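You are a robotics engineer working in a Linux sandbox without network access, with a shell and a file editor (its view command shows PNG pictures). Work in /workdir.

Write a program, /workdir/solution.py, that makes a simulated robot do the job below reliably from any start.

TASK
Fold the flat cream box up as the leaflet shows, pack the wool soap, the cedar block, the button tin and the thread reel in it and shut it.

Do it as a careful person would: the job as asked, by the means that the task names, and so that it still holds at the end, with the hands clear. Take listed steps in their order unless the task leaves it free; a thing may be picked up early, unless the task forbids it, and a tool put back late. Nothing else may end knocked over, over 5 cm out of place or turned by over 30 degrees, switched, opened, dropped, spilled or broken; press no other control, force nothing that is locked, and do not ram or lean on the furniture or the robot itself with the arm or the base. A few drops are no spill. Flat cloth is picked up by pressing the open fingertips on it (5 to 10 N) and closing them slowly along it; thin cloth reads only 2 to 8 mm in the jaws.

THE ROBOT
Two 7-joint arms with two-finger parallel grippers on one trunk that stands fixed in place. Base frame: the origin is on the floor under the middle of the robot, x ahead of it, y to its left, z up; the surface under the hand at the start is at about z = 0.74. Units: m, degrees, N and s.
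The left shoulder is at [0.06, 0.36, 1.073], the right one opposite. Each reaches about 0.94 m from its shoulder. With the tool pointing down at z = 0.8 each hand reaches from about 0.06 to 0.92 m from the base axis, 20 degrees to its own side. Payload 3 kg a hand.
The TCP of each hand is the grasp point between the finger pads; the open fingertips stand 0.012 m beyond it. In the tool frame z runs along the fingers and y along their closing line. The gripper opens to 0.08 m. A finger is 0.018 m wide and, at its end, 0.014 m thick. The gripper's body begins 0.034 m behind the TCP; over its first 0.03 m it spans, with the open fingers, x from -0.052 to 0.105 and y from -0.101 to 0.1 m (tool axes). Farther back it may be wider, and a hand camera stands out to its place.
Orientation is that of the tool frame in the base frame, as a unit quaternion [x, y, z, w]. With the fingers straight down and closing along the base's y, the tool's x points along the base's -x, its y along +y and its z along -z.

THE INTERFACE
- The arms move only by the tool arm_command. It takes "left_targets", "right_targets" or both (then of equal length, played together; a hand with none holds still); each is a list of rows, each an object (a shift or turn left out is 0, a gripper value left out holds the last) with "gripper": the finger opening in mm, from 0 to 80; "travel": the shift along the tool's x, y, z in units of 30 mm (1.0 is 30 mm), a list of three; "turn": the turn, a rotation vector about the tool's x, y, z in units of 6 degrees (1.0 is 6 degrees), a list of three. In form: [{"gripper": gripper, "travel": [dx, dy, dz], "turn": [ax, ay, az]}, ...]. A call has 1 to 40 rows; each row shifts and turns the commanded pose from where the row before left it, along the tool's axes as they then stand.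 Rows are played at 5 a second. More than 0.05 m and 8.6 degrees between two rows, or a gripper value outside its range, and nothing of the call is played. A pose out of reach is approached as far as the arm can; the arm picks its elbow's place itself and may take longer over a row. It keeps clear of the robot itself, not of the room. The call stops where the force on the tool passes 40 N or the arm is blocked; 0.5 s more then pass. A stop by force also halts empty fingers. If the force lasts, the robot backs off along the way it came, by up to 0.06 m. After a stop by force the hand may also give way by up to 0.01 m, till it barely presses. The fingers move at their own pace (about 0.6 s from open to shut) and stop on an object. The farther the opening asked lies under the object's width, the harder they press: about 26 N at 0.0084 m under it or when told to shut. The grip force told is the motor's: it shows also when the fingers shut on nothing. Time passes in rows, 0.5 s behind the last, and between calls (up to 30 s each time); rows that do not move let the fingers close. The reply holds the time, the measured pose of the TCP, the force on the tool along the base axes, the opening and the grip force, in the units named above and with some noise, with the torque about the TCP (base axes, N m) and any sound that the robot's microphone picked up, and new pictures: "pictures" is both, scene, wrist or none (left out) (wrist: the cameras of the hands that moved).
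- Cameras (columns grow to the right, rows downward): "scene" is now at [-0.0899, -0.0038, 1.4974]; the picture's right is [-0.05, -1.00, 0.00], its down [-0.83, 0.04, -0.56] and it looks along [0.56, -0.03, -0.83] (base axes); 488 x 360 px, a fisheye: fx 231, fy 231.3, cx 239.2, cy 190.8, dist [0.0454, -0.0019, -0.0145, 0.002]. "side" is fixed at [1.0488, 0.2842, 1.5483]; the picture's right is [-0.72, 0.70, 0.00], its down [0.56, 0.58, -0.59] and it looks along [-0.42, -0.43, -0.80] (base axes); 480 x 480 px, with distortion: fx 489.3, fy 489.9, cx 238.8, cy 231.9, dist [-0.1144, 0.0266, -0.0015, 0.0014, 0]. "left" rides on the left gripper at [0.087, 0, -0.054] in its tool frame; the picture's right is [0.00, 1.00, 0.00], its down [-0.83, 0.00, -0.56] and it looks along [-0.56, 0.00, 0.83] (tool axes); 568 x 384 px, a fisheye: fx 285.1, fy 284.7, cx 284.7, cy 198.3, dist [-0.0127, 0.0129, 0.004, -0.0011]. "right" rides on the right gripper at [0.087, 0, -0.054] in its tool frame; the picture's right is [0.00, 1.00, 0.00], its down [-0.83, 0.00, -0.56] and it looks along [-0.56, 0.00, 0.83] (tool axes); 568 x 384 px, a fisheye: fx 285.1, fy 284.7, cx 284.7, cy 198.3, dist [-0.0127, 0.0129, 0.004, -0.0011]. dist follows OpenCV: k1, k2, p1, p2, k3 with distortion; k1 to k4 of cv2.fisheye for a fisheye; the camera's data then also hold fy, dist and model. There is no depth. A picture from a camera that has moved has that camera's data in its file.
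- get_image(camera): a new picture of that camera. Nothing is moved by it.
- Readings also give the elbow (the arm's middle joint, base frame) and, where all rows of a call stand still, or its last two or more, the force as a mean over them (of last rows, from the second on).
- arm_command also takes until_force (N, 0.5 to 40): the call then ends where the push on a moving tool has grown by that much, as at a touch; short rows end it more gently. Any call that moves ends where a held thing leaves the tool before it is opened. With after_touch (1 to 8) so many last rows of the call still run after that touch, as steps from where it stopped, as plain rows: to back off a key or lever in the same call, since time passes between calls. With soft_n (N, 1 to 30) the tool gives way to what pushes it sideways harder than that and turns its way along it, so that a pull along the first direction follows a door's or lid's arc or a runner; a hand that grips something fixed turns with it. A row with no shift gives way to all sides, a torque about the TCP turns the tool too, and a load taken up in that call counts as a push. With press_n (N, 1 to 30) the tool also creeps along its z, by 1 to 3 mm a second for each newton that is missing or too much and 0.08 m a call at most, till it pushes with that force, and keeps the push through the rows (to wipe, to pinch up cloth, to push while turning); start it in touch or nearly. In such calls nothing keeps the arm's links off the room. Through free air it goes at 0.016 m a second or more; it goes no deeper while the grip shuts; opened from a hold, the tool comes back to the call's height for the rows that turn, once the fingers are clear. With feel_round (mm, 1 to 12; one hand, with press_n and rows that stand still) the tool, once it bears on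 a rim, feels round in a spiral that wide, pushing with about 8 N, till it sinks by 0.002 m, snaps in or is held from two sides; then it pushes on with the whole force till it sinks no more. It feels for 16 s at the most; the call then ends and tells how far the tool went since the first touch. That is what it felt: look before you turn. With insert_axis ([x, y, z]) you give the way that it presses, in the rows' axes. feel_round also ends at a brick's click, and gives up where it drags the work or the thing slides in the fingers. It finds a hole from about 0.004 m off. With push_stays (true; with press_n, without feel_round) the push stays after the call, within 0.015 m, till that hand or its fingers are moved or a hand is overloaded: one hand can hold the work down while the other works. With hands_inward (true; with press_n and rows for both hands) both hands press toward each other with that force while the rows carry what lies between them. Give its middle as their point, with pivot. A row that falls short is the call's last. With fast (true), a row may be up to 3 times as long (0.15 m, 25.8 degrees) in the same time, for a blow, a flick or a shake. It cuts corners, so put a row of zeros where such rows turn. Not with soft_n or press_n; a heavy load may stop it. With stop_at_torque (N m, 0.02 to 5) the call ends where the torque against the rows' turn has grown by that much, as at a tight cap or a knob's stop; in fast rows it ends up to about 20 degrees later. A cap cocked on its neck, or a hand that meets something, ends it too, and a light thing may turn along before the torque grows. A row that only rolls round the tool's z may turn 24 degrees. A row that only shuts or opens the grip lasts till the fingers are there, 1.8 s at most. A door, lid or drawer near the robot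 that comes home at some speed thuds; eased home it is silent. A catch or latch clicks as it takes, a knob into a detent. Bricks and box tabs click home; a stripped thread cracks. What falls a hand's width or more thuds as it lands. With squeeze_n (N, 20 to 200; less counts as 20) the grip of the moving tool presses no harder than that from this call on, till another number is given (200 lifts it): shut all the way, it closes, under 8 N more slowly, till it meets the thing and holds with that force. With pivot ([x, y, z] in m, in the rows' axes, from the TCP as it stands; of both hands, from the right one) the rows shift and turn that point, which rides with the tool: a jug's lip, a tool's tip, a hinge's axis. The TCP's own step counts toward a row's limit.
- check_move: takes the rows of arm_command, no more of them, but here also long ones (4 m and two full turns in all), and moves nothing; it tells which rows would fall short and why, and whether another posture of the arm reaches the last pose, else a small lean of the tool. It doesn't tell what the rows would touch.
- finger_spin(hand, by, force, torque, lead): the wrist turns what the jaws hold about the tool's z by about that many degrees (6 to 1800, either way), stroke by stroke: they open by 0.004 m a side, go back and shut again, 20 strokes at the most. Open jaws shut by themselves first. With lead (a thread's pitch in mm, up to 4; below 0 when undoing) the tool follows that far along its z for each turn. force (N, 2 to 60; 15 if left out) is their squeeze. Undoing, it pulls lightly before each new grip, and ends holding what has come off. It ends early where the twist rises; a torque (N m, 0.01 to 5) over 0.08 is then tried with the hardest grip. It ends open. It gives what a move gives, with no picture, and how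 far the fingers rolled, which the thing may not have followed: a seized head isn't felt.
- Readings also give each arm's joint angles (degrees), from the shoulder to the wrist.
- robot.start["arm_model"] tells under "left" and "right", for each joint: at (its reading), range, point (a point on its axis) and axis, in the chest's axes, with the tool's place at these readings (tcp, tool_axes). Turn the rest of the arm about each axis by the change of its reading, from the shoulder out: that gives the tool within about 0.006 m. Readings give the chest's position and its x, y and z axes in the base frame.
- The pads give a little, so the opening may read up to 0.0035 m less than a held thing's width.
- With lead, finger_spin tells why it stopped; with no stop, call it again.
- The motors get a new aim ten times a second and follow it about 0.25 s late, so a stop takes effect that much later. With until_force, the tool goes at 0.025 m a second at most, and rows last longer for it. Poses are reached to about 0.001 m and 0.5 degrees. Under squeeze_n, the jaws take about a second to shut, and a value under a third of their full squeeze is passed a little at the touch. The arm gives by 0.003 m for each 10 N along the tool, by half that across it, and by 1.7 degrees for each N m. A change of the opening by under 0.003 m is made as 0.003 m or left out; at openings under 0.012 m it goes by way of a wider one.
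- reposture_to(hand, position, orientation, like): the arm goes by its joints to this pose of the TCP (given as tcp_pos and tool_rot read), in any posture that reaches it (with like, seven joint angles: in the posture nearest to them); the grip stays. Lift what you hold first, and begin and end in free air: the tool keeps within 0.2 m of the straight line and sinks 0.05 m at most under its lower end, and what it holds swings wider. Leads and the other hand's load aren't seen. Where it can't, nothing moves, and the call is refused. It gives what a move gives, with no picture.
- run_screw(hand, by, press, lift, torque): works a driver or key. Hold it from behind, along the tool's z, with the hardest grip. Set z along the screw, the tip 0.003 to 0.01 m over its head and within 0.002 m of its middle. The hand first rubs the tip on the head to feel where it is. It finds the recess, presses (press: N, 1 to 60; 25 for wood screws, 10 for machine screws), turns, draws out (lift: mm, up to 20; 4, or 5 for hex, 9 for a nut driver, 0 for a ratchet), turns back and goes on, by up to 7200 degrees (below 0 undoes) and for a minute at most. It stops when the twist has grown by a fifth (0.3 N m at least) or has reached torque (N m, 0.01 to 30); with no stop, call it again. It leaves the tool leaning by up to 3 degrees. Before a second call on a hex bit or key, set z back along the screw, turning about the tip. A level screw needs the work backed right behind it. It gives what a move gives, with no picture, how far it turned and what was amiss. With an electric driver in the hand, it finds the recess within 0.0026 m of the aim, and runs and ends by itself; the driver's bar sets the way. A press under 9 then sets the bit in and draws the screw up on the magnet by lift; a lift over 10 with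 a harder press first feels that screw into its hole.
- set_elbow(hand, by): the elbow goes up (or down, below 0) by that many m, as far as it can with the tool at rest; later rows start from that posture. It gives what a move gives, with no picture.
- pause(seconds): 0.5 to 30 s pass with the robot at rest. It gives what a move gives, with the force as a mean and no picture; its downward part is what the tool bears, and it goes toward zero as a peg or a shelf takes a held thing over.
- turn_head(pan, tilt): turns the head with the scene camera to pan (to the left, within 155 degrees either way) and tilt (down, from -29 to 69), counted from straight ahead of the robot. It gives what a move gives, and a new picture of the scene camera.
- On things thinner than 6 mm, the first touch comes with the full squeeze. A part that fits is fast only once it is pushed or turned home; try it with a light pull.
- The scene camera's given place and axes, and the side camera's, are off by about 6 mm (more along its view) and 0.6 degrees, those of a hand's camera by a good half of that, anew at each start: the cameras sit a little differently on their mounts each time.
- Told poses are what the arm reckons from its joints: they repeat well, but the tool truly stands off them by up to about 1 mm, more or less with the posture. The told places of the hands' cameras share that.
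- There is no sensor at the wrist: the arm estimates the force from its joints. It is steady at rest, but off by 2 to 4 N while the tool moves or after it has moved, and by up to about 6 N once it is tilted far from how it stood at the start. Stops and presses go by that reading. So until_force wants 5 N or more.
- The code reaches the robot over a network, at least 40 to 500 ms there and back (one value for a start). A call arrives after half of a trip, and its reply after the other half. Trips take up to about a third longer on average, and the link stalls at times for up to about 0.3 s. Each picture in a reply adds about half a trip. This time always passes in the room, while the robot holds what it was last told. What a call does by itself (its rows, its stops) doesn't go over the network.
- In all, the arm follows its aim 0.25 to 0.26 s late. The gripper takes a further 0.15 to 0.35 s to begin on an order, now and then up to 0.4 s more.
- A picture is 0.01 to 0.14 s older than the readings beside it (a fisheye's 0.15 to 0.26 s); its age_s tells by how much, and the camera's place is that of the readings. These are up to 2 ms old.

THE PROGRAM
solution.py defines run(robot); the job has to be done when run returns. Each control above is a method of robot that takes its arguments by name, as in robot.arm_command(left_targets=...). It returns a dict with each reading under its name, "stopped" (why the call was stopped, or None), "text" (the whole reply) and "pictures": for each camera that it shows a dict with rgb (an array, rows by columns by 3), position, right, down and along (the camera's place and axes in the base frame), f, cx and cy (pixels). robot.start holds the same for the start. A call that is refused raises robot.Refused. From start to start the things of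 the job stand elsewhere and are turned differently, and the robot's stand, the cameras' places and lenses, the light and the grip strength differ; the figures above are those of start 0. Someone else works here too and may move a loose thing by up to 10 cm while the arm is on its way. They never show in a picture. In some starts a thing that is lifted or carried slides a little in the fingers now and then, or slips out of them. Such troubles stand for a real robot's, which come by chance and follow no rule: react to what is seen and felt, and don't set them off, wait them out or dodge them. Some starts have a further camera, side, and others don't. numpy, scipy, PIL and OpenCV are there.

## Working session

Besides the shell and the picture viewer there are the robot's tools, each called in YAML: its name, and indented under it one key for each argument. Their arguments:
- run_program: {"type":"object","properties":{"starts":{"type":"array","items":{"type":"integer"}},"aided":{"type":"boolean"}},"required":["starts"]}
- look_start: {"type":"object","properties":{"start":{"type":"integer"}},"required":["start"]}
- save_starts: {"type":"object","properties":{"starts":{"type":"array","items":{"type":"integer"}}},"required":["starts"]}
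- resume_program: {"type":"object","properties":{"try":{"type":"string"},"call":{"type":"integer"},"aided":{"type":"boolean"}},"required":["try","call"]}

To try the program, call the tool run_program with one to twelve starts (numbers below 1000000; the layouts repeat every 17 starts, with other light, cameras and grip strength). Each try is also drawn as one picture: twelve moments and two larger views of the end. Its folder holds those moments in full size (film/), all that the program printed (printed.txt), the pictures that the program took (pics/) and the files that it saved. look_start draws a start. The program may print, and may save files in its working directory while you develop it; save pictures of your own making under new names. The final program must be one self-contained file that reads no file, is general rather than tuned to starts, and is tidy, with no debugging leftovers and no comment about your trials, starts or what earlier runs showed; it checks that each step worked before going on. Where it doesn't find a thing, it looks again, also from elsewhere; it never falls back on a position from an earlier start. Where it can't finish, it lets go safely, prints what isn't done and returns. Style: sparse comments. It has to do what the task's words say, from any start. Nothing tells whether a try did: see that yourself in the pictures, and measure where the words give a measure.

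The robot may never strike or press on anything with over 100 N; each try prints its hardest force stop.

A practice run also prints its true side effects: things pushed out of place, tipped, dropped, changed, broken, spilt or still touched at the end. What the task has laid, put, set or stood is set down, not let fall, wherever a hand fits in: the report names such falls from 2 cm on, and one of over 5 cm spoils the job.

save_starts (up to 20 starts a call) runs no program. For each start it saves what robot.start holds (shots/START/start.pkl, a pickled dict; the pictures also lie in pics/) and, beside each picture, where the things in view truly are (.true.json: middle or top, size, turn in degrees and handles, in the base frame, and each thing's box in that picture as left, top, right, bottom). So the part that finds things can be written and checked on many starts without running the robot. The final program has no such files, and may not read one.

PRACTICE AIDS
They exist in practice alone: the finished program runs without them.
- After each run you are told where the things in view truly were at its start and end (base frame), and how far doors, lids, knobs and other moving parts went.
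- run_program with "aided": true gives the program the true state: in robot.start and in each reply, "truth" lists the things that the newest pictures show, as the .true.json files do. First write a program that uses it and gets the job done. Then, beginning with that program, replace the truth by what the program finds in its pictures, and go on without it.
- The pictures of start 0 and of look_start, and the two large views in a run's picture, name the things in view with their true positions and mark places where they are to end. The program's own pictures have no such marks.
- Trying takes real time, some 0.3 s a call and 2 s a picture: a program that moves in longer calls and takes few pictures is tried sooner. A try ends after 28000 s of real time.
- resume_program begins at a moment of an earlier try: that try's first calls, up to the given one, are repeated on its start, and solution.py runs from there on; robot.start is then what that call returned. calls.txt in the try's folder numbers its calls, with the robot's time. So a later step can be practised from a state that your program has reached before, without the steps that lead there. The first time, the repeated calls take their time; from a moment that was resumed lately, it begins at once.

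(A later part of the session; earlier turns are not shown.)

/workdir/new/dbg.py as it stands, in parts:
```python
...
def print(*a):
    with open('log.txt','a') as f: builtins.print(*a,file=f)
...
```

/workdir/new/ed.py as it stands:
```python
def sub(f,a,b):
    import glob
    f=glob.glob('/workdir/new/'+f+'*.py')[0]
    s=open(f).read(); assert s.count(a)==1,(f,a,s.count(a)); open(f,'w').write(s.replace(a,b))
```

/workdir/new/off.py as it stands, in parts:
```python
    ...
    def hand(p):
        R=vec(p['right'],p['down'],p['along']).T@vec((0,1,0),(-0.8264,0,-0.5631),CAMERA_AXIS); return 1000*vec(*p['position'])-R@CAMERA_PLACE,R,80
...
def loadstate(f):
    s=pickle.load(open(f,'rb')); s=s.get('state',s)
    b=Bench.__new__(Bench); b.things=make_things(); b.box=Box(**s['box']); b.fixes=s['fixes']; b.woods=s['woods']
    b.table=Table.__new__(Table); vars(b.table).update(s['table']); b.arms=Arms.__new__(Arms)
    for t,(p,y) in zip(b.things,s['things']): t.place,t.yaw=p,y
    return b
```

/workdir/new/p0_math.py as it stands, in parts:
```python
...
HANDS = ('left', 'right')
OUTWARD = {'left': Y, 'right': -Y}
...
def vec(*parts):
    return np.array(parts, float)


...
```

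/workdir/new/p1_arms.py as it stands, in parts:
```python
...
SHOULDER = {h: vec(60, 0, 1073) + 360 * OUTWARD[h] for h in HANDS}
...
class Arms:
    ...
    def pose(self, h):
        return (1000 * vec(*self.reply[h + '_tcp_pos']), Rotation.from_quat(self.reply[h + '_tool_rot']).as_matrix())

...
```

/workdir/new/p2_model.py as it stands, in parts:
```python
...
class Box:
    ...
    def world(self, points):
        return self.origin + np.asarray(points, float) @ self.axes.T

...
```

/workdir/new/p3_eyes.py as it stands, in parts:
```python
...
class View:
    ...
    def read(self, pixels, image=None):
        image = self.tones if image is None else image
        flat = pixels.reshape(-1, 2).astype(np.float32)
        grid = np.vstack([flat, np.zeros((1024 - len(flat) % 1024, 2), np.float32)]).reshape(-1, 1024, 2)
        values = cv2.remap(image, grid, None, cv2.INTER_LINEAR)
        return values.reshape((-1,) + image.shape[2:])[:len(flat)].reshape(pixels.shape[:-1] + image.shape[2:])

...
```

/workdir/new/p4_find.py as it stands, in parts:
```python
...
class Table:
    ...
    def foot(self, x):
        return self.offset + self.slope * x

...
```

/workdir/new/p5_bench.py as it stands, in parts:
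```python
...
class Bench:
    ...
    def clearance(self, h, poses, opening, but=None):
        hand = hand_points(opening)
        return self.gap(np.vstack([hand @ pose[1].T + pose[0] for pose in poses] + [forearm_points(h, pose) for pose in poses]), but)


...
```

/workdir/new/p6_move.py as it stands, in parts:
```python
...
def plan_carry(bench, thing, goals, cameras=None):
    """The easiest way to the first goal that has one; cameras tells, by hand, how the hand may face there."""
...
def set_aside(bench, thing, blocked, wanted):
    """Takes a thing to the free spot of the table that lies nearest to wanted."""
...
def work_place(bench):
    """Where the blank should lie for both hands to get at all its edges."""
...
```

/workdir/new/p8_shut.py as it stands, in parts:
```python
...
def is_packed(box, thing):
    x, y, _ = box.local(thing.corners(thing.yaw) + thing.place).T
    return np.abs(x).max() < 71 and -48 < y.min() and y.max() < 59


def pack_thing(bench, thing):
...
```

run_program:
  starts: [28,29,30,31,32,33]
  aided: true

```text
start 28: the program ran to its end; ended at 779 s after 403 calls; force stops 1, the hardest at 40 N; side effects: none; picture: runs/107_start28/film.png
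truly, at the start (base frame, m): flat cream box middle [0.568, -0.014, 0.741], turned -156.0 degrees; wool soap middle [0.827, -0.049, 0.749], turned -120.0 degrees; flat cream box inside top [0.569, -0.016, 0.743], turned -156.0 degrees; cedar block middle [0.77, 0.067, 0.749], turned -134.0 degrees; button tin middle [0.406, -0.09, 0.749], turned -109.0 degrees; thread reel middle [0.355, -0.213, 0.75], turned -114.0 degrees; box leaflet middle [0.56, -0.425, 0.873], turned 179.0 degrees; flat cream box left front ear middle [0.626, 0.106, 0.741], turned to -0.0 degrees (shut 90.0, open 0.0); flat cream box right lid wing middle [0.552, -0.207, 0.741], turned to 0.0 degrees (shut 90.0, open 0.0); flat cream box lid flap middle [0.666, -0.238, 0.741], turned to 0.0 degrees (shut 90.0, open 0.0); flat cream box lid middle [0.635, -0.168, 0.741], turned to -0.0 degrees (shut 90.0, open 0.0); flat cream box left side middle [0.661, 0.026, 0.741], turned to 0.0 degrees (shut 90.0, open 0.0); flat cream box inner wall middle [0.515, 0.106, 0.741], turned to 0.0 degrees (shut 90.0, open 0.0); flat cream box wall top middle [0.524, 0.086, 0.741], turned to -0.0 degrees (shut 90.0, open 0.0); flat cream box front wall middle [0.534, 0.065, 0.741], turned to -0.0 degrees (shut 90.0, open 0.0); flat cream box right back ear middle [0.51, -0.133, 0.741], turned to 0.0 degrees (shut 90.0, open 0.0)
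truly, at the end (base frame, m): flat cream box middle [0.572, 0.061, 0.741], turned -177.0 degrees; wool soap middle [0.534, 0.066, 0.752], turned 3.0 degrees; flat cream box inside top [0.573, 0.059, 0.743], turned -177.0 degrees; cedar block middle [0.606, 0.074, 0.752], turned -177.0 degrees; button tin middle [0.605, 0.03, 0.752], turned -106.0 degrees; thread reel middle [0.542, 0.024, 0.753], turned -112.0 degrees; box leaflet middle [0.56, -0.425, 0.873], turned 179.0 degrees; flat cream box wall top middle [0.569, 0.125, 0.781], turned to 81.0 degrees (shut 90.0, open 0.0); flat cream box left front ear middle [0.627, 0.128, 0.761], turned to 89.5 degrees (shut 90.0, open 0.0); flat cream box lid flap middle [0.569, 0.116, 0.769], turned to 87.2 degrees (shut 90.0, open 0.0); flat cream box front wall middle [0.569, 0.128, 0.761], turned to 89.3 degrees (shut 90.0, open 0.0); flat cream box inner wall middle [0.569, 0.121, 0.762], turned to 97.8 degrees (shut 90.0, open 0.0); flat cream box right front ear middle [0.512, 0.121, 0.76], turned to 89.5 degrees (shut 90.0, open 0.0); flat cream box lid middle [0.573, 0.054, 0.782], turned to 91.6 degrees (shut 90.0, open 0.0); flat cream box left lid wing middle [0.648, 0.061, 0.768], turned to 94.9 degrees (shut 90.0, open 0.0); flat cream box left side middle [0.654, 0.066, 0.761], turned to 88.7 degrees (shut 90.0, open 0.0)
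truly, parts that move: flat cream box left front ear turns from 90 (shut) to 0 (open) degrees: -0 at the start, -29.2 to 155.3 on the way, 89.5 at the end; flat cream box right lid wing turns from 90 (shut) to 0 (open) degrees: 0 at the start, 0 to 155.8 on the way, 92.1 at the end; flat cream box lid flap turns from 90 (shut) to 0 (open) degrees: 0 at the start, 0 to 101.7 on the way, 87.2 at the end; flat cream box lid turns from 90 (shut) to 0 (open) degrees: -0 at the start, -0.1 to 91.6 on the way, 91.6 at the end; flat cream box left side turns from 90 (shut) to 0 (open) degrees: 0 at the start, 0 to 146.7 on the way, 88.7 at the end; flat cream box inner wall turns from 90 (shut) to 0 (open) degrees: 0 at the start, 0 to 103.7 on the way, 97.8 at the end; flat cream box wall top turns from 90 (shut) to 0 (open) degrees: -0 at the start, -0 to 98.8 on the way, 81 at the end; flat cream box front wall turns from 90 (shut) to 0 (open) degrees: -0 at the start, -0 to 90.8 on the way, 89.3 at the end

start 29: the program ran to its end; ended at 716 s after 386 calls; force stops 0; side effects: none; picture: runs/107_start29/film.png
truly, at the start (base frame, m): flat cream box middle [0.56, -0.05, 0.741], turned -178.0 degrees; wool soap middle [0.867, -0.113, 0.749], turned -159.0 degrees; flat cream box inside top [0.56, -0.051, 0.743], turned -178.0 degrees; cedar block middle [0.793, -0.148, 0.749], turned 89.0 degrees; button tin middle [0.405, -0.161, 0.749], turned -136.0 degrees; thread reel middle [0.41, -0.265, 0.75], turned 53.0 degrees; box leaflet middle [0.626, -0.543, 0.873], turned 177.0 degrees; flat cream box right front ear middle [0.455, 0.033, 0.741], turned to -0.0 degrees (shut 90.0, open 0.0); flat cream box inner wall middle [0.554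, 0.082, 0.741], turned to 0.0 degrees (shut 90.0, open 0.0); flat cream box wall top middle [0.555, 0.059, 0.741], turned to -0.0 degrees (shut 90.0, open 0.0); flat cream box front wall middle [0.556, 0.037, 0.741], turned to -0.0 degrees (shut 90.0, open 0.0); flat cream box lid flap middle [0.57, -0.293, 0.741], turned to 0.0 degrees (shut 90.0, open 0.0); flat cream box right side middle [0.459, -0.054, 0.741], turned to 0.0 degrees (shut 90.0, open 0.0); flat cream box right lid wing middle [0.476, -0.223, 0.741], turned to 0.0 degrees (shut 90.0, open 0.0); flat cream box lid middle [0.567, -0.217, 0.741], turned to -0.0 degrees (shut 90.0, open 0.0); flat cream box left front ear middle [0.657, 0.042, 0.741], turned to -0.0 degrees (shut 90.0, open 0.0)
truly, at the end (base frame, m): flat cream box middle [0.577, 0.009, 0.741], turned -179.0 degrees; wool soap middle [0.541, 0.016, 0.752], turned -178.0 degrees; flat cream box inside top [0.577, 0.007, 0.743], turned -179.0 degrees; cedar block middle [0.612, 0.021, 0.752], turned 1.0 degrees; button tin middle [0.608, -0.024, 0.752], turned -134.0 degrees; thread reel middle [0.545, -0.027, 0.753], turned -37.0 degrees; box leaflet middle [0.626, -0.543, 0.873], turned 177.0 degrees; flat cream box wall top middle [0.576, 0.073, 0.781], turned to 80.4 degrees (shut 90.0, open 0.0); flat cream box front wall middle [0.576, 0.076, 0.761], turned to 89.3 degrees (shut 90.0, open 0.0); flat cream box left front ear middle [0.633, 0.073, 0.761], turned to 89.5 degrees (shut 90.0, open 0.0); flat cream box inner wall middle [0.576, 0.069, 0.762], turned to 98.4 degrees (shut 90.0, open 0.0); flat cream box lid flap middle [0.576, 0.064, 0.763], turned to 85.3 degrees (shut 90.0, open 0.0); flat cream box right front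 ear middle [0.518, 0.072, 0.761], turned to 89.5 degrees (shut 90.0, open 0.0); flat cream box back wall middle [0.578, -0.059, 0.761], turned to 86.8 degrees (shut 90.0, open 0.0)
truly, parts that move: flat cream box right front ear turns from 90 (shut) to 0 (open) degrees: -0 at the start, -35 to 158.8 on the way, 89.5 at the end; flat cream box inner wall turns from 90 (shut) to 0 (open) degrees: 0 at the start, 0 to 102.5 on the way, 98.4 at the end; flat cream box wall top turns from 90 (shut) to 0 (open) degrees: -0 at the start, -0.4 to 98.5 on the way, 80.4 at the end; flat cream box front wall turns from 90 (shut) to 0 (open) degrees: -0 at the start, -0 to 90.8 on the way, 89.3 at the end; flat cream box lid flap turns from 90 (shut) to 0 (open) degrees: 0 at the start, 0 to 102.5 on the way, 85.3 at the end; flat cream box right side turns from 90 (shut) to 0 (open) degrees: 0 at the start, 0 to 148 on the way, 88.3 at the end; flat cream box right lid wing turns from 90 (shut) to 0 (open) degrees: 0 at the start, 0 to 160.8 on the way, 95.2 at the end; flat cream box lid turns from 90 (shut) to 0 (open) degrees: -0 at the start, -0 to 94 on the way, 94 at the end

start 30: the program ran to its end; ended at 1141 s after 644 calls; force stops 1, the hardest at 40 N; side effects: none; picture: runs/107_start30/film.png
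truly, at the start (base frame, m): flat cream box middle [0.659, 0.004, 0.741], turned -172.0 degrees; wool soap middle [0.873, -0.105, 0.749], turned 101.0 degrees; flat cream box inside top [0.66, 0.002, 0.743], turned -172.0 degrees; cedar block middle [0.862, 0.055, 0.749], turned -150.0 degrees; button tin middle [0.529, 0.156, 0.749], turned -141.0 degrees; thread reel middle [0.451, 0.157, 0.75], turned -153.0 degrees; flat cream box right lid wing middle [0.591, -0.177, 0.741], turned to 0.0 degrees (shut 90.0, open 0.0); flat cream box lid flap middle [0.692, -0.238, 0.741], turned to 0.0 degrees (shut 90.0, open 0.0); flat cream box lid middle [0.682, -0.162, 0.741], turned to -0.0 degrees (shut 90.0, open 0.0); flat cream box right back ear middle [0.571, -0.094, 0.741], turned to 0.0 degrees (shut 90.0, open 0.0); flat cream box inner wall middle [0.642, 0.134, 0.741], turned to 0.0 degrees (shut 90.0, open 0.0); flat cream box right front ear middle [0.548, 0.077, 0.741], turned to -0.0 degrees (shut 90.0, open 0.0); box leaflet middle [0.63, -0.469, 0.873], turned -176.0 degrees; flat cream box wall top middle [0.645, 0.112, 0.741], turned to -0.0 degrees (shut 90.0, open 0.0); flat cream box back wall middle [0.671, -0.082, 0.741], turned to -0.0 degrees (shut 90.0, open 0.0); flat cream box front wall middle [0.648, 0.089, 0.741], turned to -0.0 degrees (shut 90.0, open 0.0)
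truly, at the end (base frame, m): flat cream box middle [0.631, 0.056, 0.741], turned -180.0 degrees; wool soap middle [0.594, 0.065, 0.752], turned 0.0 degrees; flat cream box inside top [0.631, 0.054, 0.743], turned -180.0 degrees; cedar block middle [0.668, 0.066, 0.752], turned -180.0 degrees; button tin middle [0.662, 0.021, 0.752], turned -111.0 degrees; thread reel middle [0.599, 0.018, 0.753], turned -153.0 degrees; box leaflet middle [0.63, -0.469, 0.873], turned -176.0 degrees; flat cream box wall top middle [0.631, 0.119, 0.781], turned to 81.3 degrees (shut 90.0, open 0.0); flat cream box front wall middle [0.631, 0.122, 0.761], turned to 89.3 degrees (shut 90.0, open 0.0); flat cream box right front ear middle [0.573, 0.119, 0.761], turned to 89.5 degrees (shut 90.0, open 0.0); flat cream box lid flap middle [0.631, 0.111, 0.767], turned to 86.5 degrees (shut 90.0, open 0.0); flat cream box inner wall middle [0.631, 0.115, 0.762], turned to 97.5 degrees (shut 90.0, open 0.0); flat cream box left front ear middle [0.688, 0.119, 0.761], turned to 89.5 degrees (shut 90.0, open 0.0); flat cream box lid middle [0.631, 0.048, 0.781], turned to 92.6 degrees (shut 90.0, open 0.0); flat cream box right lid wing middle [0.554, 0.051, 0.767], turned to 93.6 degrees (shut 90.0, open 0.0)
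truly, parts that move: flat cream box right lid wing turns from 90 (shut) to 0 (open) degrees: 0 at the start, 0 to 158.1 on the way, 93.6 at the end; flat cream box lid flap turns from 90 (shut) to 0 (open) degrees: 0 at the start, 0 to 114.2 on the way, 86.5 at the end; flat cream box lid turns from 90 (shut) to 0 (open) degrees: -0 at the start, -0.8 to 92.6 on the way, 92.6 at the end; flat cream box right back ear turns from 90 (shut) to 0 (open) degrees: 0 at the start, -41.7 to 155.5 on the way, 89.2 at the end; flat cream box inner wall turns from 90 (shut) to 0 (open) degrees: 0 at the start, 0 to 107.4 on the way, 97.5 at the end; flat cream box right front ear turns from 90 (shut) to 0 (open) degrees: -0 at the start, -41.7 to 158.7 on the way, 89.5 at the end; flat cream box wall top turns from 90 (shut) to 0 (open) degrees: -0 at the start, -0 to 98.6 on the way, 81.3 at the end; flat cream box back wall turns from 90 (shut) to 0 (open) degrees: -0 at the start, -0.2 to 90.6 on the way, 86.7 at the end

start 31: the program ran to its end; ended at 807 s after 411 calls; force stops 1, the hardest at 40 N; side effects: none; picture: runs/107_start31/film.png
truly, at the start (base frame, m): flat cream box middle [0.585, -0.102, 0.741], turned 166.0 degrees; wool soap middle [0.8, -0.014, 0.749], turned -3.0 degrees; flat cream box inside top [0.584, -0.104, 0.743], turned 166.0 degrees; cedar block middle [0.749, -0.266, 0.749], turned -28.0 degrees; button tin middle [0.431, -0.004, 0.749], turned 24.0 degrees; thread reel middle [0.396, -0.222, 0.75], turned -8.0 degrees; box leaflet middle [0.59, -0.488, 0.873], turned 173.0 degrees; flat cream box lid flap middle [0.527, -0.339, 0.741], turned to 0.0 degrees (shut 90.0, open 0.0); flat cream box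 lid middle [0.545, -0.265, 0.741], turned to -0.0 degrees (shut 90.0, open 0.0); flat cream box right lid wing middle [0.456, -0.246, 0.741], turned to 0.0 degrees (shut 90.0, open 0.0); flat cream box left lid wing middle [0.634, -0.289, 0.741], turned to 0.0 degrees (shut 90.0, open 0.0); flat cream box back wall middle [0.565, -0.186, 0.741], turned to -0.0 degrees (shut 90.0, open 0.0); flat cream box right back ear middle [0.467, -0.162, 0.741], turned to 0.0 degrees (shut 90.0, open 0.0); flat cream box left back ear middle [0.663, -0.209, 0.741], turned to 0.0 degrees (shut 90.0, open 0.0); flat cream box right side middle [0.487, -0.078, 0.741], turned to 0.0 degrees (shut 90.0, open 0.0); flat cream box left side middle [0.683, -0.126, 0.741], turned to 0.0 degrees (shut 90.0, open 0.0)
truly, at the end (base frame, m): flat cream box middle [0.581, 0.012, 0.741], turned 179.0 degrees; wool soap middle [0.545, 0.02, 0.752], turned 0.0 degrees; flat cream box inside top [0.581, 0.01, 0.743], turned 179.0 degrees; cedar block middle [0.619, 0.022, 0.752], turned -1.0 degrees; button tin middle [0.612, -0.023, 0.752], turned 23.0 degrees; thread reel middle [0.548, -0.023, 0.753], turned -9.0 degrees; box leaflet middle [0.59, -0.488, 0.873], turned 173.0 degrees; flat cream box wall top middle [0.582, 0.075, 0.781], turned to 80.8 degrees (shut 90.0, open 0.0); flat cream box front wall middle [0.582, 0.079, 0.761], turned to 89.3 degrees (shut 90.0, open 0.0); flat cream box inner wall middle [0.582, 0.072, 0.762], turned to 98.0 degrees (shut 90.0, open 0.0); flat cream box lid flap middle [0.582, 0.067, 0.766], turned to 86.2 degrees (shut 90.0, open 0.0); flat cream box left front ear middle [0.639, 0.074, 0.761], turned to 89.5 degrees (shut 90.0, open 0.0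); flat cream box right front ear middle [0.524, 0.076, 0.761], turned to 89.5 degrees (shut 90.0, open 0.0); flat cream box back wall middle [0.579, -0.056, 0.761], turned to 86.7 degrees (shut 90.0, open 0.0)
truly, parts that move: flat cream box lid flap turns from 90 (shut) to 0 (open) degrees: 0 at the start, 0 to 105.3 on the way, 86.2 at the end; flat cream box lid turns from 90 (shut) to 0 (open) degrees: -0 at the start, -0.1 to 92.9 on the way, 92.9 at the end; flat cream box right lid wing turns from 90 (shut) to 0 (open) degrees: 0 at the start, 0 to 158.6 on the way, 93.9 at the end; flat cream box left lid wing turns from 90 (shut) to 0 (open) degrees: 0 at the start, 0 to 160.8 on the way, 95.1 at the end; flat cream box back wall turns from 90 (shut) to 0 (open) degrees: -0 at the start, -0.1 to 90.6 on the way, 86.7 at the end; flat cream box right back ear turns from 90 (shut) to 0 (open) degrees: 0 at the start, -46.3 to 154.1 on the way, 89.2 at the end; flat cream box left back ear turns from 90 (shut) to 0 (open) degrees: 0 at the start, -27.9 to 156.6 on the way, 89.2 at the end; flat cream box right side turns from 90 (shut) to 0 (open) degrees: 0 at the start, 0 to 150.9 on the way, 89.6 at the end

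start 32: the program ran to its end; ended at 286 s after 163 calls; force stops 0; side effects: none; picture: runs/107_start32/film.png
truly, at the start (base frame, m): flat cream box middle [0.684, 0.075, 0.741], turned 160.0 degrees; wool soap middle [0.853, -0.043, 0.749], turned 25.0 degrees; flat cream box inside top [0.683, 0.074, 0.743], turned 160.0 degrees; cedar block middle [0.878, 0.155, 0.749], turned -126.0 degrees; button tin middle [0.482, 0.121, 0.749], turned -70.0 degrees; thread reel middle [0.478, -0.025, 0.75], turned 47.0 degrees; box leaflet middle [0.641, -0.35, 0.873], turned 168.0 degrees; flat cream box lid flap middle [0.601, -0.154, 0.741], turned to 0.0 degrees (shut 90.0, open 0.0); flat cream box lid middle [0.627, -0.082, 0.741], turned to -0.0 degrees (shut 90.0, open 0.0); flat cream box right lid wing middle [0.54, -0.053, 0.741], turned to 0.0 degrees (shut 90.0, open 0.0); flat cream box left lid wing middle [0.712, -0.115, 0.741], turned to 0.0 degrees (shut 90.0, open 0.0); flat cream box back wall middle [0.655, -0.006, 0.741], turned to -0.0 degrees (shut 90.0, open 0.0); flat cream box right back ear middle [0.56, 0.029, 0.741], turned to 0.0 degrees (shut 90.0, open 0.0); flat cream box left back ear middle [0.75, -0.039, 0.741], turned to 0.0 degrees (shut 90.0, open 0.0); flat cream box right front ear middle [0.619, 0.192, 0.741], turned to -0.0 degrees (shut 90.0, open 0.0); flat cream box right side middle [0.589, 0.11, 0.741], turned to 0.0 degrees (shut 90.0, open 0.0)
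truly, at the end (base frame, m): flat cream box middle [0.62, 0.163, 0.742], turned 179.0 degrees; wool soap middle [0.853, -0.043, 0.749], turned 25.0 degrees; flat cream box inside top [0.62, 0.161, 0.743], turned 179.0 degrees; cedar block middle [0.878, 0.155, 0.749], turned -126.0 degrees; button tin middle [0.425, -0.084, 0.749], turned -70.0 degrees; thread reel middle [0.424, -0.012, 0.75], turned 47.0 degrees; flat cream box right back ear middle [0.557, 0.101, 0.764], turned to 89.0 degrees (shut 90.0, open 0.0); flat cream box back wall middle [0.618, 0.077, 0.742], turned to -0.0 degrees (shut 90.0, open 0.0); flat cream box wall top middle [0.623, 0.272, 0.742], turned to -0.0 degrees (shut 90.0, open 0.0); flat cream box front wall middle [0.622, 0.249, 0.742], turned to 0.0 degrees (shut 90.0, open 0.0); flat cream box left back ear middle [0.706, 0.076, 0.761], turned to -12.7 degrees (shut 90.0, open 0.0); flat cream box inner wall middle [0.623, 0.295, 0.742], turned to -0.0 degrees (shut 90.0, open 0.0); flat cream box left front ear middle [0.71, 0.248, 0.761], turned to -12.7 degrees (shut 90.0, open 0.0); flat cream box right front ear middle [0.531, 0.251, 0.76], turned to -17.7 degrees (shut 90.0, open 0.0); flat cream box lid middle [0.616, -0.004, 0.741], turned to 0.0 degrees (shut 90.0, open 0.0); flat cream box left side middle [0.703, 0.161, 0.761], turned to 86.8 degrees (shut 90.0, open 0.0)
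truly, parts that move: flat cream box lid flap turns from 90 (shut) to 0 (open) degrees: 0 at the start, 0 to 0 on the way, 0 at the end; flat cream box lid turns from 90 (shut) to 0 (open) degrees: -0 at the start, -0 to -0 on the way, 0 at the end; flat cream box right lid wing turns from 90 (shut) to 0 (open) degrees: 0 at the start, 0 to 0.1 on the way, 0.1 at the end; flat cream box left lid wing turns from 90 (shut) to 0 (open) degrees: 0 at the start, 0 to 0.1 on the way, 0.1 at the end; flat cream box back wall turns from 90 (shut) to 0 (open) degrees: -0 at the start, -0 to -0 on the way, -0 at the end; flat cream box right back ear turns from 90 (shut) to 0 (open) degrees: 0 at the start, -38.8 to 154 on the way, 89 at the end; flat cream box left back ear turns from 90 (shut) to 0 (open) degrees: 0 at the start, -27.9 to 0 on the way, -12.7 at the end; flat cream box right front ear turns from 90 (shut) to 0 (open) degrees: -0 at the start, -38.9 to -0 on the way, -17.7 at the end

start 33: the program ran to its end; ended at 826 s after 415 calls; force stops 1, the hardest at 40 N; side effects: none; picture: runs/107_start33/film.png
truly, at the start (base frame, m): flat cream box middle [0.567, 0.008, 0.741], turned -179.0 degrees; wool soap middle [0.74, 0.134, 0.749], turned 75.0 degrees; flat cream box inside top [0.567, 0.006, 0.743], turned -179.0 degrees; cedar block middle [0.742, -0.042, 0.749], turned -28.0 degrees; button tin middle [0.409, 0.18, 0.749], turned 114.0 degrees; thread reel middle [0.373, -0.077, 0.75], turned -69.0 degrees; flat cream box lid middle [0.571, -0.159, 0.741], turned to -0.0 degrees (shut 90.0, open 0.0); flat cream box right lid wing middle [0.48, -0.164, 0.741], turned to 0.0 degrees (shut 90.0, open 0.0); flat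 cream box back wall middle [0.569, -0.078, 0.741], turned to -0.0 degrees (shut 90.0, open 0.0); flat cream box inner wall middle [0.564, 0.139, 0.741], turned to 0.0 degrees (shut 90.0, open 0.0); flat cream box right back ear middle [0.468, -0.08, 0.741], turned to 0.0 degrees (shut 90.0, open 0.0); flat cream box lid flap middle [0.573, -0.236, 0.741], turned to 0.0 degrees (shut 90.0, open 0.0); flat cream box wall top middle [0.565, 0.117, 0.741], turned to -0.0 degrees (shut 90.0, open 0.0); flat cream box left lid wing middle [0.662, -0.16, 0.741], turned to 0.0 degrees (shut 90.0, open 0.0); box leaflet middle [0.586, -0.394, 0.873], turned 169.0 degrees; flat cream box left back ear middle [0.67, -0.075, 0.741], turned to 0.0 degrees (shut 90.0, open 0.0)
truly, at the end (base frame, m): flat cream box middle [0.586, 0.113, 0.741], turned 179.0 degrees; wool soap middle [0.55, 0.121, 0.752], turned -1.0 degrees; flat cream box inside top [0.586, 0.111, 0.743], turned 179.0 degrees; cedar block middle [0.623, 0.123, 0.752], turned -1.0 degrees; button tin middle [0.615, 0.079, 0.752], turned 113.0 degrees; thread reel middle [0.553, 0.079, 0.753], turned -70.0 degrees; box leaflet middle [0.586, -0.394, 0.873], turned 169.0 degrees; flat cream box wall top middle [0.588, 0.176, 0.781], turned to 81.4 degrees (shut 90.0, open 0.0); flat cream box front wall middle [0.588, 0.18, 0.761], turned to 89.3 degrees (shut 90.0, open 0.0); flat cream box inner wall middle [0.588, 0.173, 0.762], turned to 97.4 degrees (shut 90.0, open 0.0); flat cream box lid flap middle [0.587, 0.168, 0.764], turned to 85.6 degrees (shut 90.0, open 0.0); flat cream box left front ear middle [0.645, 0.175, 0.761], turned to 89.5 degrees (shut 90.0, open 0.0); flat cream box right front ear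 middle [0.531, 0.178, 0.76], turned to 89.5 degrees (shut 90.0, open 0.0); flat cream box lid middle [0.586, 0.106, 0.78], turned to 93.7 degrees (shut 90.0, open 0.0); flat cream box left lid wing middle [0.662, 0.106, 0.766], turned to 94.6 degrees (shut 90.0, open 0.0); flat cream box left side middle [0.668, 0.111, 0.761], turned to 89.0 degrees (shut 90.0, open 0.0)
truly, parts that move: flat cream box lid turns from 90 (shut) to 0 (open) degrees: -0 at the start, -0 to 93.7 on the way, 93.7 at the end; flat cream box right lid wing turns from 90 (shut) to 0 (open) degrees: 0 at the start, 0 to 160.5 on the way, 94.8 at the end; flat cream box back wall turns from 90 (shut) to 0 (open) degrees: -0 at the start, -0.2 to 90.7 on the way, 86.8 at the end; flat cream box inner wall turns from 90 (shut) to 0 (open) degrees: 0 at the start, 0 to 99.6 on the way, 97.4 at the end; flat cream box right back ear turns from 90 (shut) to 0 (open) degrees: 0 at the start, -62.5 to 154.3 on the way, 89.4 at the end; flat cream box lid flap turns from 90 (shut) to 0 (open) degrees: 0 at the start, 0 to 100.1 on the way, 85.6 at the end; flat cream box wall top turns from 90 (shut) to 0 (open) degrees: -0 at the start, -0 to 98.7 on the way, 81.4 at the end; flat cream box left lid wing turns from 90 (shut) to 0 (open) degrees: 0 at the start, 0 to 160.6 on the way, 94.6 at the end
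```

```bash
cd /workdir/new && ./sm 6
```

```text
00:53:08
=== 107_start28
  survey 22 near 284 left 148 foot -326 | 
  arrange 65  | 30 tin r270/0/9 406,-88 off 27,-1 e 1,1,0,0; 43 tin l90/0/9 407,-89 off 1,-1 e 0,-1,0,0; STOP 51 stopped in row 13 (left hand):  40 N ; 57 ag0.07 ERR[0.4, -65.4]; 57 ag0.07 ERR[-0.6, -62.5]; 57 ag0.07 ERR[7.7, -82.9]
  fold_sides 107  | 87 Rside=91; NOTE 105 left hand out of reach, approached as far as the arm can: row 1; 107 Lside=87
  fold_ears 145  | 125 Rside=83 Rbe=90 Lside=82 Lbe=89; 145 Rside=92 Rfe=90 Lside=88 Lfe=89
  fold_front 191  | 162 front=10; H179; H181; NOTE 183 click, click; 191 front=88 rim=95(80) inner=71(98)
  fold_wings 248  | 209 Rwing=3; NOTE 227 right hand out of reach, approached as far as the arm can: row 1; 229 Rwing=93; 248 Lwing=97
  fold_flap 268  | NOTE 266 right hand out of reach, approached as far as the arm can: row 1; 268 flap=52 ERR[0.6, -2.9]
  raise_back_wall 292  | 292 back=42 flap=46
  pack 378  | 305 soap r0/19/10 824,-50 off -2,0 e -2,-1,0,0; 310 back=42; 322 soap r0/0/49 742,-32 off 0,-1 e 1,-1,-1,0; 327 back=42; 339 block l0/0/49 769,65 off -1,0 e 1,-1,1,0; 344 back=42; 356 tin l90/0/49 381,-89 off 0,-1 e 0,-3,0,0; 361 back=42; 373 reel l90/0/49 357,-211 off 0,2 e 0,1,0,0; 378 back=42
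  shut 402  | 402 back=87 lid=93 flap=46(87)
   ALL DONE
=== 107_start29
  survey 22 near 336 left 96 foot -440 | 
  arrange 55  | 34 tin r270/0/11 409,-161 off 0,0 e 0,1,0,0
  fold_sides 96  | 77 Rside=86; 96 Lside=87
  fold_ears 134  | 114 Rside=81 Rbe=89 Lside=81 Lbe=90; 134 Rside=87 Rfe=91 Lside=87 Lfe=90
  fold_front 180  | 151 front=13; H170; NOTE 172 click, click; 180 front=90 rim=82 inner=84(99)
  fold_wings 232  | NOTE 197 right hand out of reach, approached as far as the arm can: row 1; 199 Rwing=13; 213 Rwing=95; 232 Lwing=96
  fold_flap 251  | 251 flap=51
  raise_back_wall 275  | 275 back=42 flap=46
  pack 361  | 288 soap r180/-19/10 865,-114 off 2,0 e 0,1,0,0; 293 back=42; 305 soap l0/0/49 742,52 off 2,0 e 1,1,-1,0; 310 back=42; 322 block r180/-10/49 794,-148 off 0,1 e -0,1,-1,0; 327 back=42; 339 tin l90/0/49 380,-160 off 0,-2 e 0,-3,0,0; 344 back=42; 356 reel l180/0/49 411,-264 off 0,-2 e 0,-2,0,0; 361 back=42
  shut 385  | 385 back=88 lid=92 flap=46(85)
   ALL DONE
=== 107_start30
  survey 22 near 380 left 196 foot -371 | 
  arrange 69  | 34 tin l120/0/10 528,156 off 1,0 e 1,-1,0,0; 48 reel l90/0/10 450,157 off 1,0 e 0,-2,0,0
  fold_sides 120  | 87 Rside=22; 101 Rside=88; 120 Lside=87
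  fold_ears 158  | 138 Rside=82 Rbe=90 Lside=81 Lbe=90; 158 Rside=89 Rfe=91 Lside=87 Lfe=91
  fold_front 205  | 175 front=12; H192; H194; NOTE 197 click, click; 205 front=89 rim=88(80) inner=80(99)
  fold_wings 256  | 223 Rwing=9; 237 Rwing=93; 256 Lwing=95
  fold_flap 276  | NOTE 274 right hand out of reach, approached as far as the arm can: row 1; 276 flap=49
  raise_back_wall 312  | STOP 285 stopped in row 3 (left hand):  40 N ; 291 back=-0 flap=50; 312 back=42 flap=44
  pack 619  | 325 soap r288/-29/49 870,-106 off 2,0 e 1,-2,0,0; 330 back=36; 342 soap r270/-19/10 830,-52 off 1,1 e 0,-1,0,0; 347 back=36; 359 soap r270/-19/10 797,-23 off 1,0 e 1,-1,0,0; 364 back=36; 376 soap r270/-19/10 825,-40 off 0,0 e 0,-2,0,0; 381 back=36; 393 soap r270/-19/10 796,-24 off 1,-1 e 0,-1,0,0; 398 back=36; 410 soap r270/-19/10 825,-41 off 0,0 e 0,-2,0,0; 415 back=36; 427 soap r270/-19/10 796,-24 off 1,0 e 0,-2,0,0; 432 back=36; 444 soap r270/-19/10 825,-40 off 0,0 e 0,-1,0,0; 449 back=36; 461 soap r270/-19/10 796,-24 off 1,0 e 0,-1,0,0; 466 back=36; 478 soap r270/-19/10 825,-40 off 0,0 e 0,-1,0,0; 483 back=36; 488 soap r270/-19/10 796,-24 off -28,16 e -70,39,1,0; 493 back=36; 495 soap r270/-19/10 796,-24 off 43,-24 e 1,-1,1,0; 500 back=36; 512 soap r252/-29/49 867,-64 off -1,0 e 0,-1,1,0; 517 back=36; 529 soap r90/19/10 827,-52 off 0,1 e 1,-1,-1,0; 534 back=36; 546 soap r0/10/49 796,-23 off 2,0 e 3,-2,-2,0; 551 back=35; 563 block l330/-29/10 858,53 off 0,0 e 0,0,0,0; 568 back=36; 580 block l0/-10/49 796,64 off 0,0 e -1,0,-2,0; 585 back=36; 597 tin l60/0/49 805,152 off 1,-2 e -0,-2,0,0; 602 back=36; 614 reel l90/0/49 425,152 off 2,-2 e 1,-1,0,0; 619 back=36
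  shut 643  | 643 back=92(87) lid=85(93) flap=44(86)
   ALL DONE
=== 107_start31
  survey 22 near 332 left 100 foot -386 | 
  arrange 69  | 34 tin r270/0/10 429,-4 off 0,-1 e 0,0,0,0; 48 reel r270/0/10 397,-218 off -1,0 e -1,0,0,0
  fold_sides 120  | 87 Rside=16; 101 Rside=88; 120 Lside=87
  fold_ears 158  | 138 Rside=82 Rbe=90 Lside=81 Lbe=91; 158 Rside=89 Rfe=91 Lside=87 Lfe=91
  fold_front 214  | STOP 164 stopped in row 4 (right hand):  40 N ; 170 front=2; 184 front=12; H203; NOTE 206 click, click; 214 front=89 rim=87(80) inner=79(99)
  fold_wings 273  | NOTE 231 right hand out of reach, approached as far as the arm can: row 1; 233 Rwing=7; NOTE 251 right hand out of reach, approached as far as the arm can: row 1; 253 Rwing=94; NOTE 271 right hand out of reach, approached as far as the arm can: row 1; 273 Lwing=96
  fold_flap 293  | NOTE 291 right hand out of reach, approached as far as the arm can: row 1; 293 flap=53
  raise_back_wall 317  | 317 back=42 flap=46
  pack 386  | 330 soap r0/-10/49 794,-14 off 1,0 e -0,-1,-1,0; 335 back=42; 347 block r180/0/49 746,-264 off 0,1 e -2,-0,0,0; 352 back=42; 364 tin l90/0/49 380,-5 off 1,-2 e -0,-3,0,0; 369 back=42; 381 reel l90/0/49 383,-220 off 1,-1 e -0,-2,0,0; 386 back=42
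  shut 410  | 410 back=94(87) lid=86(93) flap=46(86)
   ALL DONE
=== 107_start32
  survey 22 near 380 left 248 foot -238 | 
  arrange 77  | 34 tin l90/0/28 481,120 off 0,0 e -1,0,0,0; 48 reel r270/0/10 476,-26 off 0,1 e 0,1,0,0; 61 ag0.15 ERR[-24.3, 5.0]; 61 ag0.09 ERR[-26.2, 13.5]; 61 ag0.16 ERR[-24.5, 1.3]
  fold_sides 118  | 99 Rside=87; 118 Lside=87
   NOTE 127 right hand out of reach, approached as far as the arm can: row 5 (row 5: the arm is stretched; short by 0.005 m and 0.0 d; folding the ears: a pose is out of reach; 133 Rside=80 Rbe=90 Lside=87; NOTE 137 right hand out of reach, approached as far as the arm can: row 4 (row 4: the arm is stretched; short by 0.004 m and 0.0 d; folding the ears: a pose is out of reach; 143 Rside=80 Rbe=90 Lside=87; NOTE 147 right hand out of reach, approached as far as the arm can: row 4 (row 4: the arm is stretched; short by 0.004 m and 0.0 d; folding the ears: a pose is out of reach; 153 Rside=80 Rbe=90 Lside=87; NOTE 157 right hand out of reach, approached as far as the arm can: row 4 (row 4: the arm is stretched; short by 0.005 m and 0.0 d; folding the ears: a pose is out of reach; 163 Rside=81 Rbe=91 Lside=87; <run_path>.Failed: folding the ears did not work ['drive', 'fold_ears', 'persist']
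=== 107_start33
  survey 22 near 284 left 244 foot -298 | 
  arrange 83  | 34 soap l0/0/11 739,130 off 2,0 e 0,-1,0,0; 48 block r180/-10/11 740,-46 off 0,0 e 0,-1,0,0; 62 tin l90/0/11 411,177 off 0,0 e 0,0,0,0
  fold_sides 138  | STOP 97 stopped in row 10 (left hand):  40 N ; NOTE 102 left hand out of reach, approached as far as the arm can: row 1; 104 Rside=16; NOTE 117 left hand out of reach, approached as far as the arm can: row 1; 119 Rside=90; 138 Lside=87
  fold_ears 176  | 156 Rside=82 Rbe=90 Lside=80 Lbe=90; 176 Rside=92 Rfe=92 Lside=86 Lfe=91
  fold_front 221  | 193 front=14; H212; NOTE 213 click, click; 221 front=89 rim=79 inner=81(98)
  fold_wings 262  | 243 Rwing=95; 262 Lwing=95
  fold_flap 281  | 281 flap=51
  raise_back_wall 305  | NOTE 296 right hand out of reach, approached as far as the arm can: row 1 (row 1: the arm would meet the other arm; short by 0.012; 305 back=39 flap=54(45)
  pack 390  | 317 soap l0/0/49 774,128 off 0,-1 e -0,-1,-1,0; 322 back=39 flap=54(45); H330; 334 block l180/-29/49 772,-48 off 2,-2 e 0,-1,0,0; 339 back=39 flap=54(45); 351 block l180/0/49 754,178 off 0,-1 e -0,-1,0,0; 356 back=39 flap=54(45); 368 tin l90/0/49 380,176 off 0,-2 e 1,-2,0,0; 373 back=39 flap=54(45); 385 reel l90/0/49 371,-79 off 1,-1 e 0,-3,0,0; 390 back=39 flap=54(45)
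  shut 414  | 414 back=88 lid=92 flap=54(86)
   ALL DONE
```

```bash
cd /workdir/runs && grep -E '^(49|50|51|52) ' 107_start28/trace.txt; grep -E '^28[3-6] ' 107_start30/trace.txt; grep -E '^16[2-5] ' 107_start31/trace.txt; grep -E '^9[4-8] ' 107_start33/trace.txt; grep -E '^3(2[6-9]|3[01]) ' 107_start33/trace.txt; grep -h STOP 107*/log.txt | grep -v held | cut -c1-200; grep -A2 'STOP 330' 107_start33/log.txt; cat ../new/o4.py
```

```text
49 68 fly<slide_blank L[-0.1 -39.3 27.3] lag[-0.1 0.7 -0.7] F[0 0 1] g80 R[0.4 160 27.3] lag[0.5 0 -0.7] F[1 0 1] g80 e-305
50 72 slide_blank<attempt L[0 -40.8 4.3] lag[-0.8 0.7 8.7] F[2 -3 17] g80 R[0.4 159.8 3.9] lag[-1.4 -0.1 8.4] F[4 -1 18] g80 e-303
51 75 slide_blank<attempt L[-48.2 -108.5 3.6] lag[0 0 0] F[1 0 0] g80 R[28.6 76.2 2.9] lag[0 0 0] F[1 0 3] g80 e-259
52 76 ease_off<attempt L[-48.3 -108.3 3.5] lag[-0.1 0.3 -0.1] F[2 0 0] g80 R[28.7 76.2 2.9] lag[0.1 0.1 0 ] F[0 -1 4] g80 e-259
283 539 come_down<raise_back l F[2 -2 19] R[-0.2 239.5 77 ] lag[-0.2 -0.6 -1.2] F[-1 1 -1] g44 e-344
284 542 come_down<raise_back l F[2 -1 19] R[0 239.3 31 ] lag[0 -0.8 -0.2] F[-1 0 0] g44 e-343
285 543 raise_back<<lambda> R[-0.5 233.4 15.6] lag[0 0 0] F[0 1 0] g24 e-340
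286 544 ease_off<attempt L[0.1 -59.5 48.5] lag[0 -0.1 0 ] F[0 0 1] g80 R[-0.4 233.4 15.8] lag[0.1 0 0.2] F[0 1 0] g40 e-340
162 316 come_down<pin R[-0.8 44.2 61.1] lag[-0.8 -0.5 -0.2] F[1 0 0] g0 e-333
163 319 come_down<pin R[0 43.9 14.3] lag[0 -0.8 0 ] F[0 1 -1] g0 e-327
164 321 pin<action R[1.6 44.3 6.7] lag[0 0 0] F[-1 1 -0] g0 e-326
165 322 ease_off<attempt L[0.3 -129.4 173.4] lag[0 0 0] F[1 1 1] g80 R[1.8 44.2 6.6] lag[0.2 -0.1 -0.1] F[-1 0 -0] g16 e-326
94 145 feel_edge<lift L[133.5 -5.1 3 ] lag[3.3 -0.6 0.6] F[10 -3 10] g0 r F[-1 1 20] e-243
95 147 lift<action L[124.4 -5.8 23.5] lag[3.4 -1.4 -1.9] F[6 -2 -0] g0 r F[-3 0 19] e-242
96 148 lift<action L[139.5 -35.6 15.8] lag[0 -1.1 -1 ] F[-1 1 2] g0 r F[-1 2 20] e-242
97 151 push_over<action L[136.9 -35.2 3.3] lag[0 0 0] F[0 1 2] g10 e-242
98 152 ease_off<attempt L[137.2 -35.3 3.3] lag[0.3 -0.1 0 ] F[1 0 2] g26 R[-15.3 42.4 6.5] lag[-0.1 0 0 ] F[0 0 1] g80 e-242
326 651 carry<carry L[-193.1 154.6 11 ] lag[0.8 -0.3 0.5] F[1 1 -0] g54 e-354
327 653 carry<carry L[-194 154.7 11.4] lag[-0.1 -0.1 0.9] F[1 0 1] g32 e-354
328 655 carry<carry L[-193.4 153.9 58 ] lag[0.5 -1 -0.1] F[-1 -1 -2] g32 e-354
329 658 carry<carry L[-168 -73.1 58.7] lag[0.4 -0.6 0.5] F[-2 0 0] g32 e-354
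330 659 carry<carry L[-167.9 -72.3 41.7] lag[0 0 0] F[-2 -1 0] g0 e-354
331 660 carry<carry L[-167.9 -72.3 41.7] lag[0 0 0] F[-2 -1 0] g40 e-354
   STOP 51 stopped in row 13 (left hand): the force on the tool passed its limit at 40 N (the readings are from after the
   STOP 285 stopped in row 3 (left hand): the force on the tool passed its limit at 40 N (the readings are from after the 
   STOP 164 stopped in row 4 (right hand): the force on the tool passed its limit at 40 N (the readings are from after the
   STOP 97 stopped in row 10 (left hand): the force on the tool passed its limit at 40 N (the readings are from after the
   STOP 330 stopped in row 4 (left hand): the held thing left the tool; the commanded pose is now the measured one
  carry 334 cedar block left turn 180 tilt -29 lift 49 2 [772. -48.] -> [752. 180.] off [ 2. -2.] err (array([ 0., -1.]), 0, 0)
  look 339 ag=0.67 at [585.5 112.4 740. ] 178.4 err [-0.5 -0.6] 0.4 back=39(40) flap=54(45)
exec(open('off.py').read())
import time
rng=np.random.default_rng(int(sys.argv[2]))
def carry(bench,thing,goal,grasp,route): thing.place,thing.yaw=goal,route[-1][1]; LOG.append((grasp.hand[0],int(grasp.turn),grasp.tilt))
bad=0;N=0;tm=0
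for it in range(int(sys.argv[3])):
    b=loadstate(sys.argv[1]); k=rng.integers(4); t=b.things[k]
    for u in b.things[:k]: u.place,u.yaw=b.box.world(u.slot),b.box.yaw
    p=t.place+rng.uniform(30,100)*np.r_[cs(rng.uniform(0,360)),0]; t.place=p; t.yaw+=rng.uniform(-30,30)
    c=tuple(cell_of(p))
    if distance_from(~b.table.top)[c]<12 or b.gap(t.corners(t.yaw)+p,t)<8 or distance_from(paint(b.box.corners()[:1]))[c]<t.radius or b.table.free[c]<t.radius or min(np.linalg.norm((p-SHOULDER[h])[:2]) for h in HANDS)>875: continue
    LOG=[];N+=1;t0=time.time()
    try:
        for i in range(5):
            if is_packed(b.box,t): break
            pack_thing(b,t)
        else: raise Failed('loop')
    except Failed as e: bad+=1; print(t.name,p[:2],b.box.local(p)[:2],round(t.yaw),round(min(np.linalg.norm((p-SHOULDER[h])[:2]) for h in HANDS)),'gap %.0f foot %.0f'%(b.gap(t.corners(t.yaw)+t.place,t),p[1]-b.table.foot(p[0])),e,LOG)
    tm=max(tm,time.time()-t0)
print(bad,N,tm)
```

```bash
cd /workdir/new && python3 - <<'E'
from ed import sub
sub('p6','''    table, x = bench.table, np.clip(bench.table.near + 232, 570, 630)
    if bench.front == 'left':
        yaw, wanted, low, high = 180, 55, table.foot(x - 60) + 397, table.left - 85
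    else:
        yaw, wanted, low, high = 0, -55, table.foot(x) + 275, table.left - 160
    y = np.clip(wanted, low, high) if low < high else max(high, low - 8)
''','''    table = bench.table
    for x in np.arange(np.clip(table.near + 232, 570, 630), 555, -3):
        if bench.front == 'left':
            yaw, wanted, low, high = 180, 55, table.foot(x - 60) + 397, table.left - 85
        else:
            yaw, wanted, low, high = 0, -55, table.foot(x) + 275, table.left - 160
        y = np.clip(wanted, low, high) if low < high else max(high, low - 8)
        far_ears = {h: vec(x + 91, y, 0) + 98 * OUTWARD[h] for h in HANDS}
        if all(np.linalg.norm((far_ears[h] - SHOULDER[h])[:2]) < 752 for h in HANDS):
            break
''')
sub('p6','''def plan_carry(bench, thing, goals, cameras=None):''','''def plan_carry(bench, thing, goals, cameras=None, suits=None):''')
sub('p6','''                 and bench.clearance(grasp.hand, [grasp.pose(goal, yaw)], 0 if cameras else grasp.opening, thing) > 2)''',
'''                 and bench.clearance(grasp.hand, [grasp.pose(goal, yaw)], 0 if cameras else grasp.opening, thing) > 2
                 and (not suits or suits(*goal, yaw)))''')
sub('p6','''def set_aside(bench, thing, blocked, wanted):
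    """Takes a thing to the free spot of the table that lies nearest to wanted."""''','''def set_aside(bench, thing, blocked, wanted, suits=None):
    """Takes a thing to a free spot of the table near wanted, if it can to a place and yaw that suit."""''')
sub('p6','''    for near in [wanted] * 5 + [thing.place] * 4:''','''    for near in [wanted] * 8 + [thing.place] * 6:''')
sub('p6','''    plan = plan_carry(bench, thing, spots)
''','''    plan = suits and plan_carry(bench, thing, spots, suits=suits) or plan_carry(bench, thing, spots)
''')
sub('p6','''yaws = thing.yaw + vec(0, -30, 30, -60, 60)''','''yaws = thing.yaw + vec(0, -30, 30, -60, 60, -90, 90)''')
sub('p8','''def pack_thing(bench, thing):
    box = bench.box
''','''def pack_thing(bench, thing):
    @functools.lru_cache(None)
    def can_pack_from(*lie):
        now, (thing.place, thing.yaw) = (thing.place, thing.yaw), (vec(*lie[:3]), lie[3])
        way = plan_carry(bench, thing, [box.world(thing.slot)], cameras)
        thing.place, thing.yaw = now
        return bool(way)

    box = bench.box
''')
sub('p8','''set_aside(bench, thing, blocked, beside)''','''set_aside(bench, thing, blocked, beside, can_pack_from)''')
sub('p0','import itertools','import functools\nimport itertools')
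E
cat > o8.py <<'E'
exec(open('off.py').read())
import time
def carry(bench,thing,goal,grasp,route): thing.place,thing.yaw=goal,route[-1][1]; LOG.append((thing.name[-4:],grasp.hand[0],int(grasp.turn),grasp.tilt,goal[:2].round(),round(route[-1][1])))
for f in sys.argv[1:]:
    b=loadstate(f); LOG=[]; t0=time.time()
    for t in b.things:
        for i in range(6):
            if is_packed(b.box,t): break
            pack_thing(b,t)
    print(f,round(time.time()-t0),work_place(b).origin[:2],[l for l in LOG])
E
python3 o8.py ../runs/107_start30/state_312.pkl ../runs/107_start28/state_292.pkl ../runs/107_start33/state_305.pkl; python3 - <<'E'
import os; os.chdir('/workdir/new')
exec(open('off.py').read())
b=loadstate('../runs/107_start32/state_22.pkl'); print(work_place(b).origin)
E
```

```text
../runs/107_start30/state_312.pkl 9 [612.  55.] [('soap', 'r', 288, -29, array([828., -52.]), 103), ('soap', 'r', 252, -19, array([796., -24.]), 133), ('soap', 'r', 210, -10, array([796., -72.]), 193), ('soap', 'r', 180, -19, array([594.,  61.]), -180), ('lock', 'l', 288, -38, array([796.,  64.]), 32), ('lock', 'l', 0, -10, array([666.,  64.]), 0), (' tin', 'l', 60, 0, array([661.,  19.]), 30), ('reel', 'l', 90, 0, array([598.,  17.]), 0)]
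../runs/107_start28/state_292.pkl 3 [570.   64.7] [('soap', 'r', 0, 19, array([744., -32.]), 238), ('soap', 'r', 0, 0, array([536.,  68.]), 3), ('lock', 'l', 0, 0, array([608.,  75.]), 3), (' tin', 'l', 90, 0, array([605.,  30.]), 3), ('reel', 'l', 90, 0, array([542.,  24.]), 3)]
../runs/107_start33/state_305.pkl 4 [570.  117.4] [('soap', 'l', 0, 0, array([550., 122.]), -2), ('lock', 'l', 180, -29, array([752., 180.]), 180), ('lock', 'l', 0, 0, array([622., 123.]), 178), (' tin', 'l', 90, 0, array([616.,  78.]), -2), ('reel', 'l', 90, 0, array([553.,  78.]), -2)]
[585.  166.4 740.4]
```

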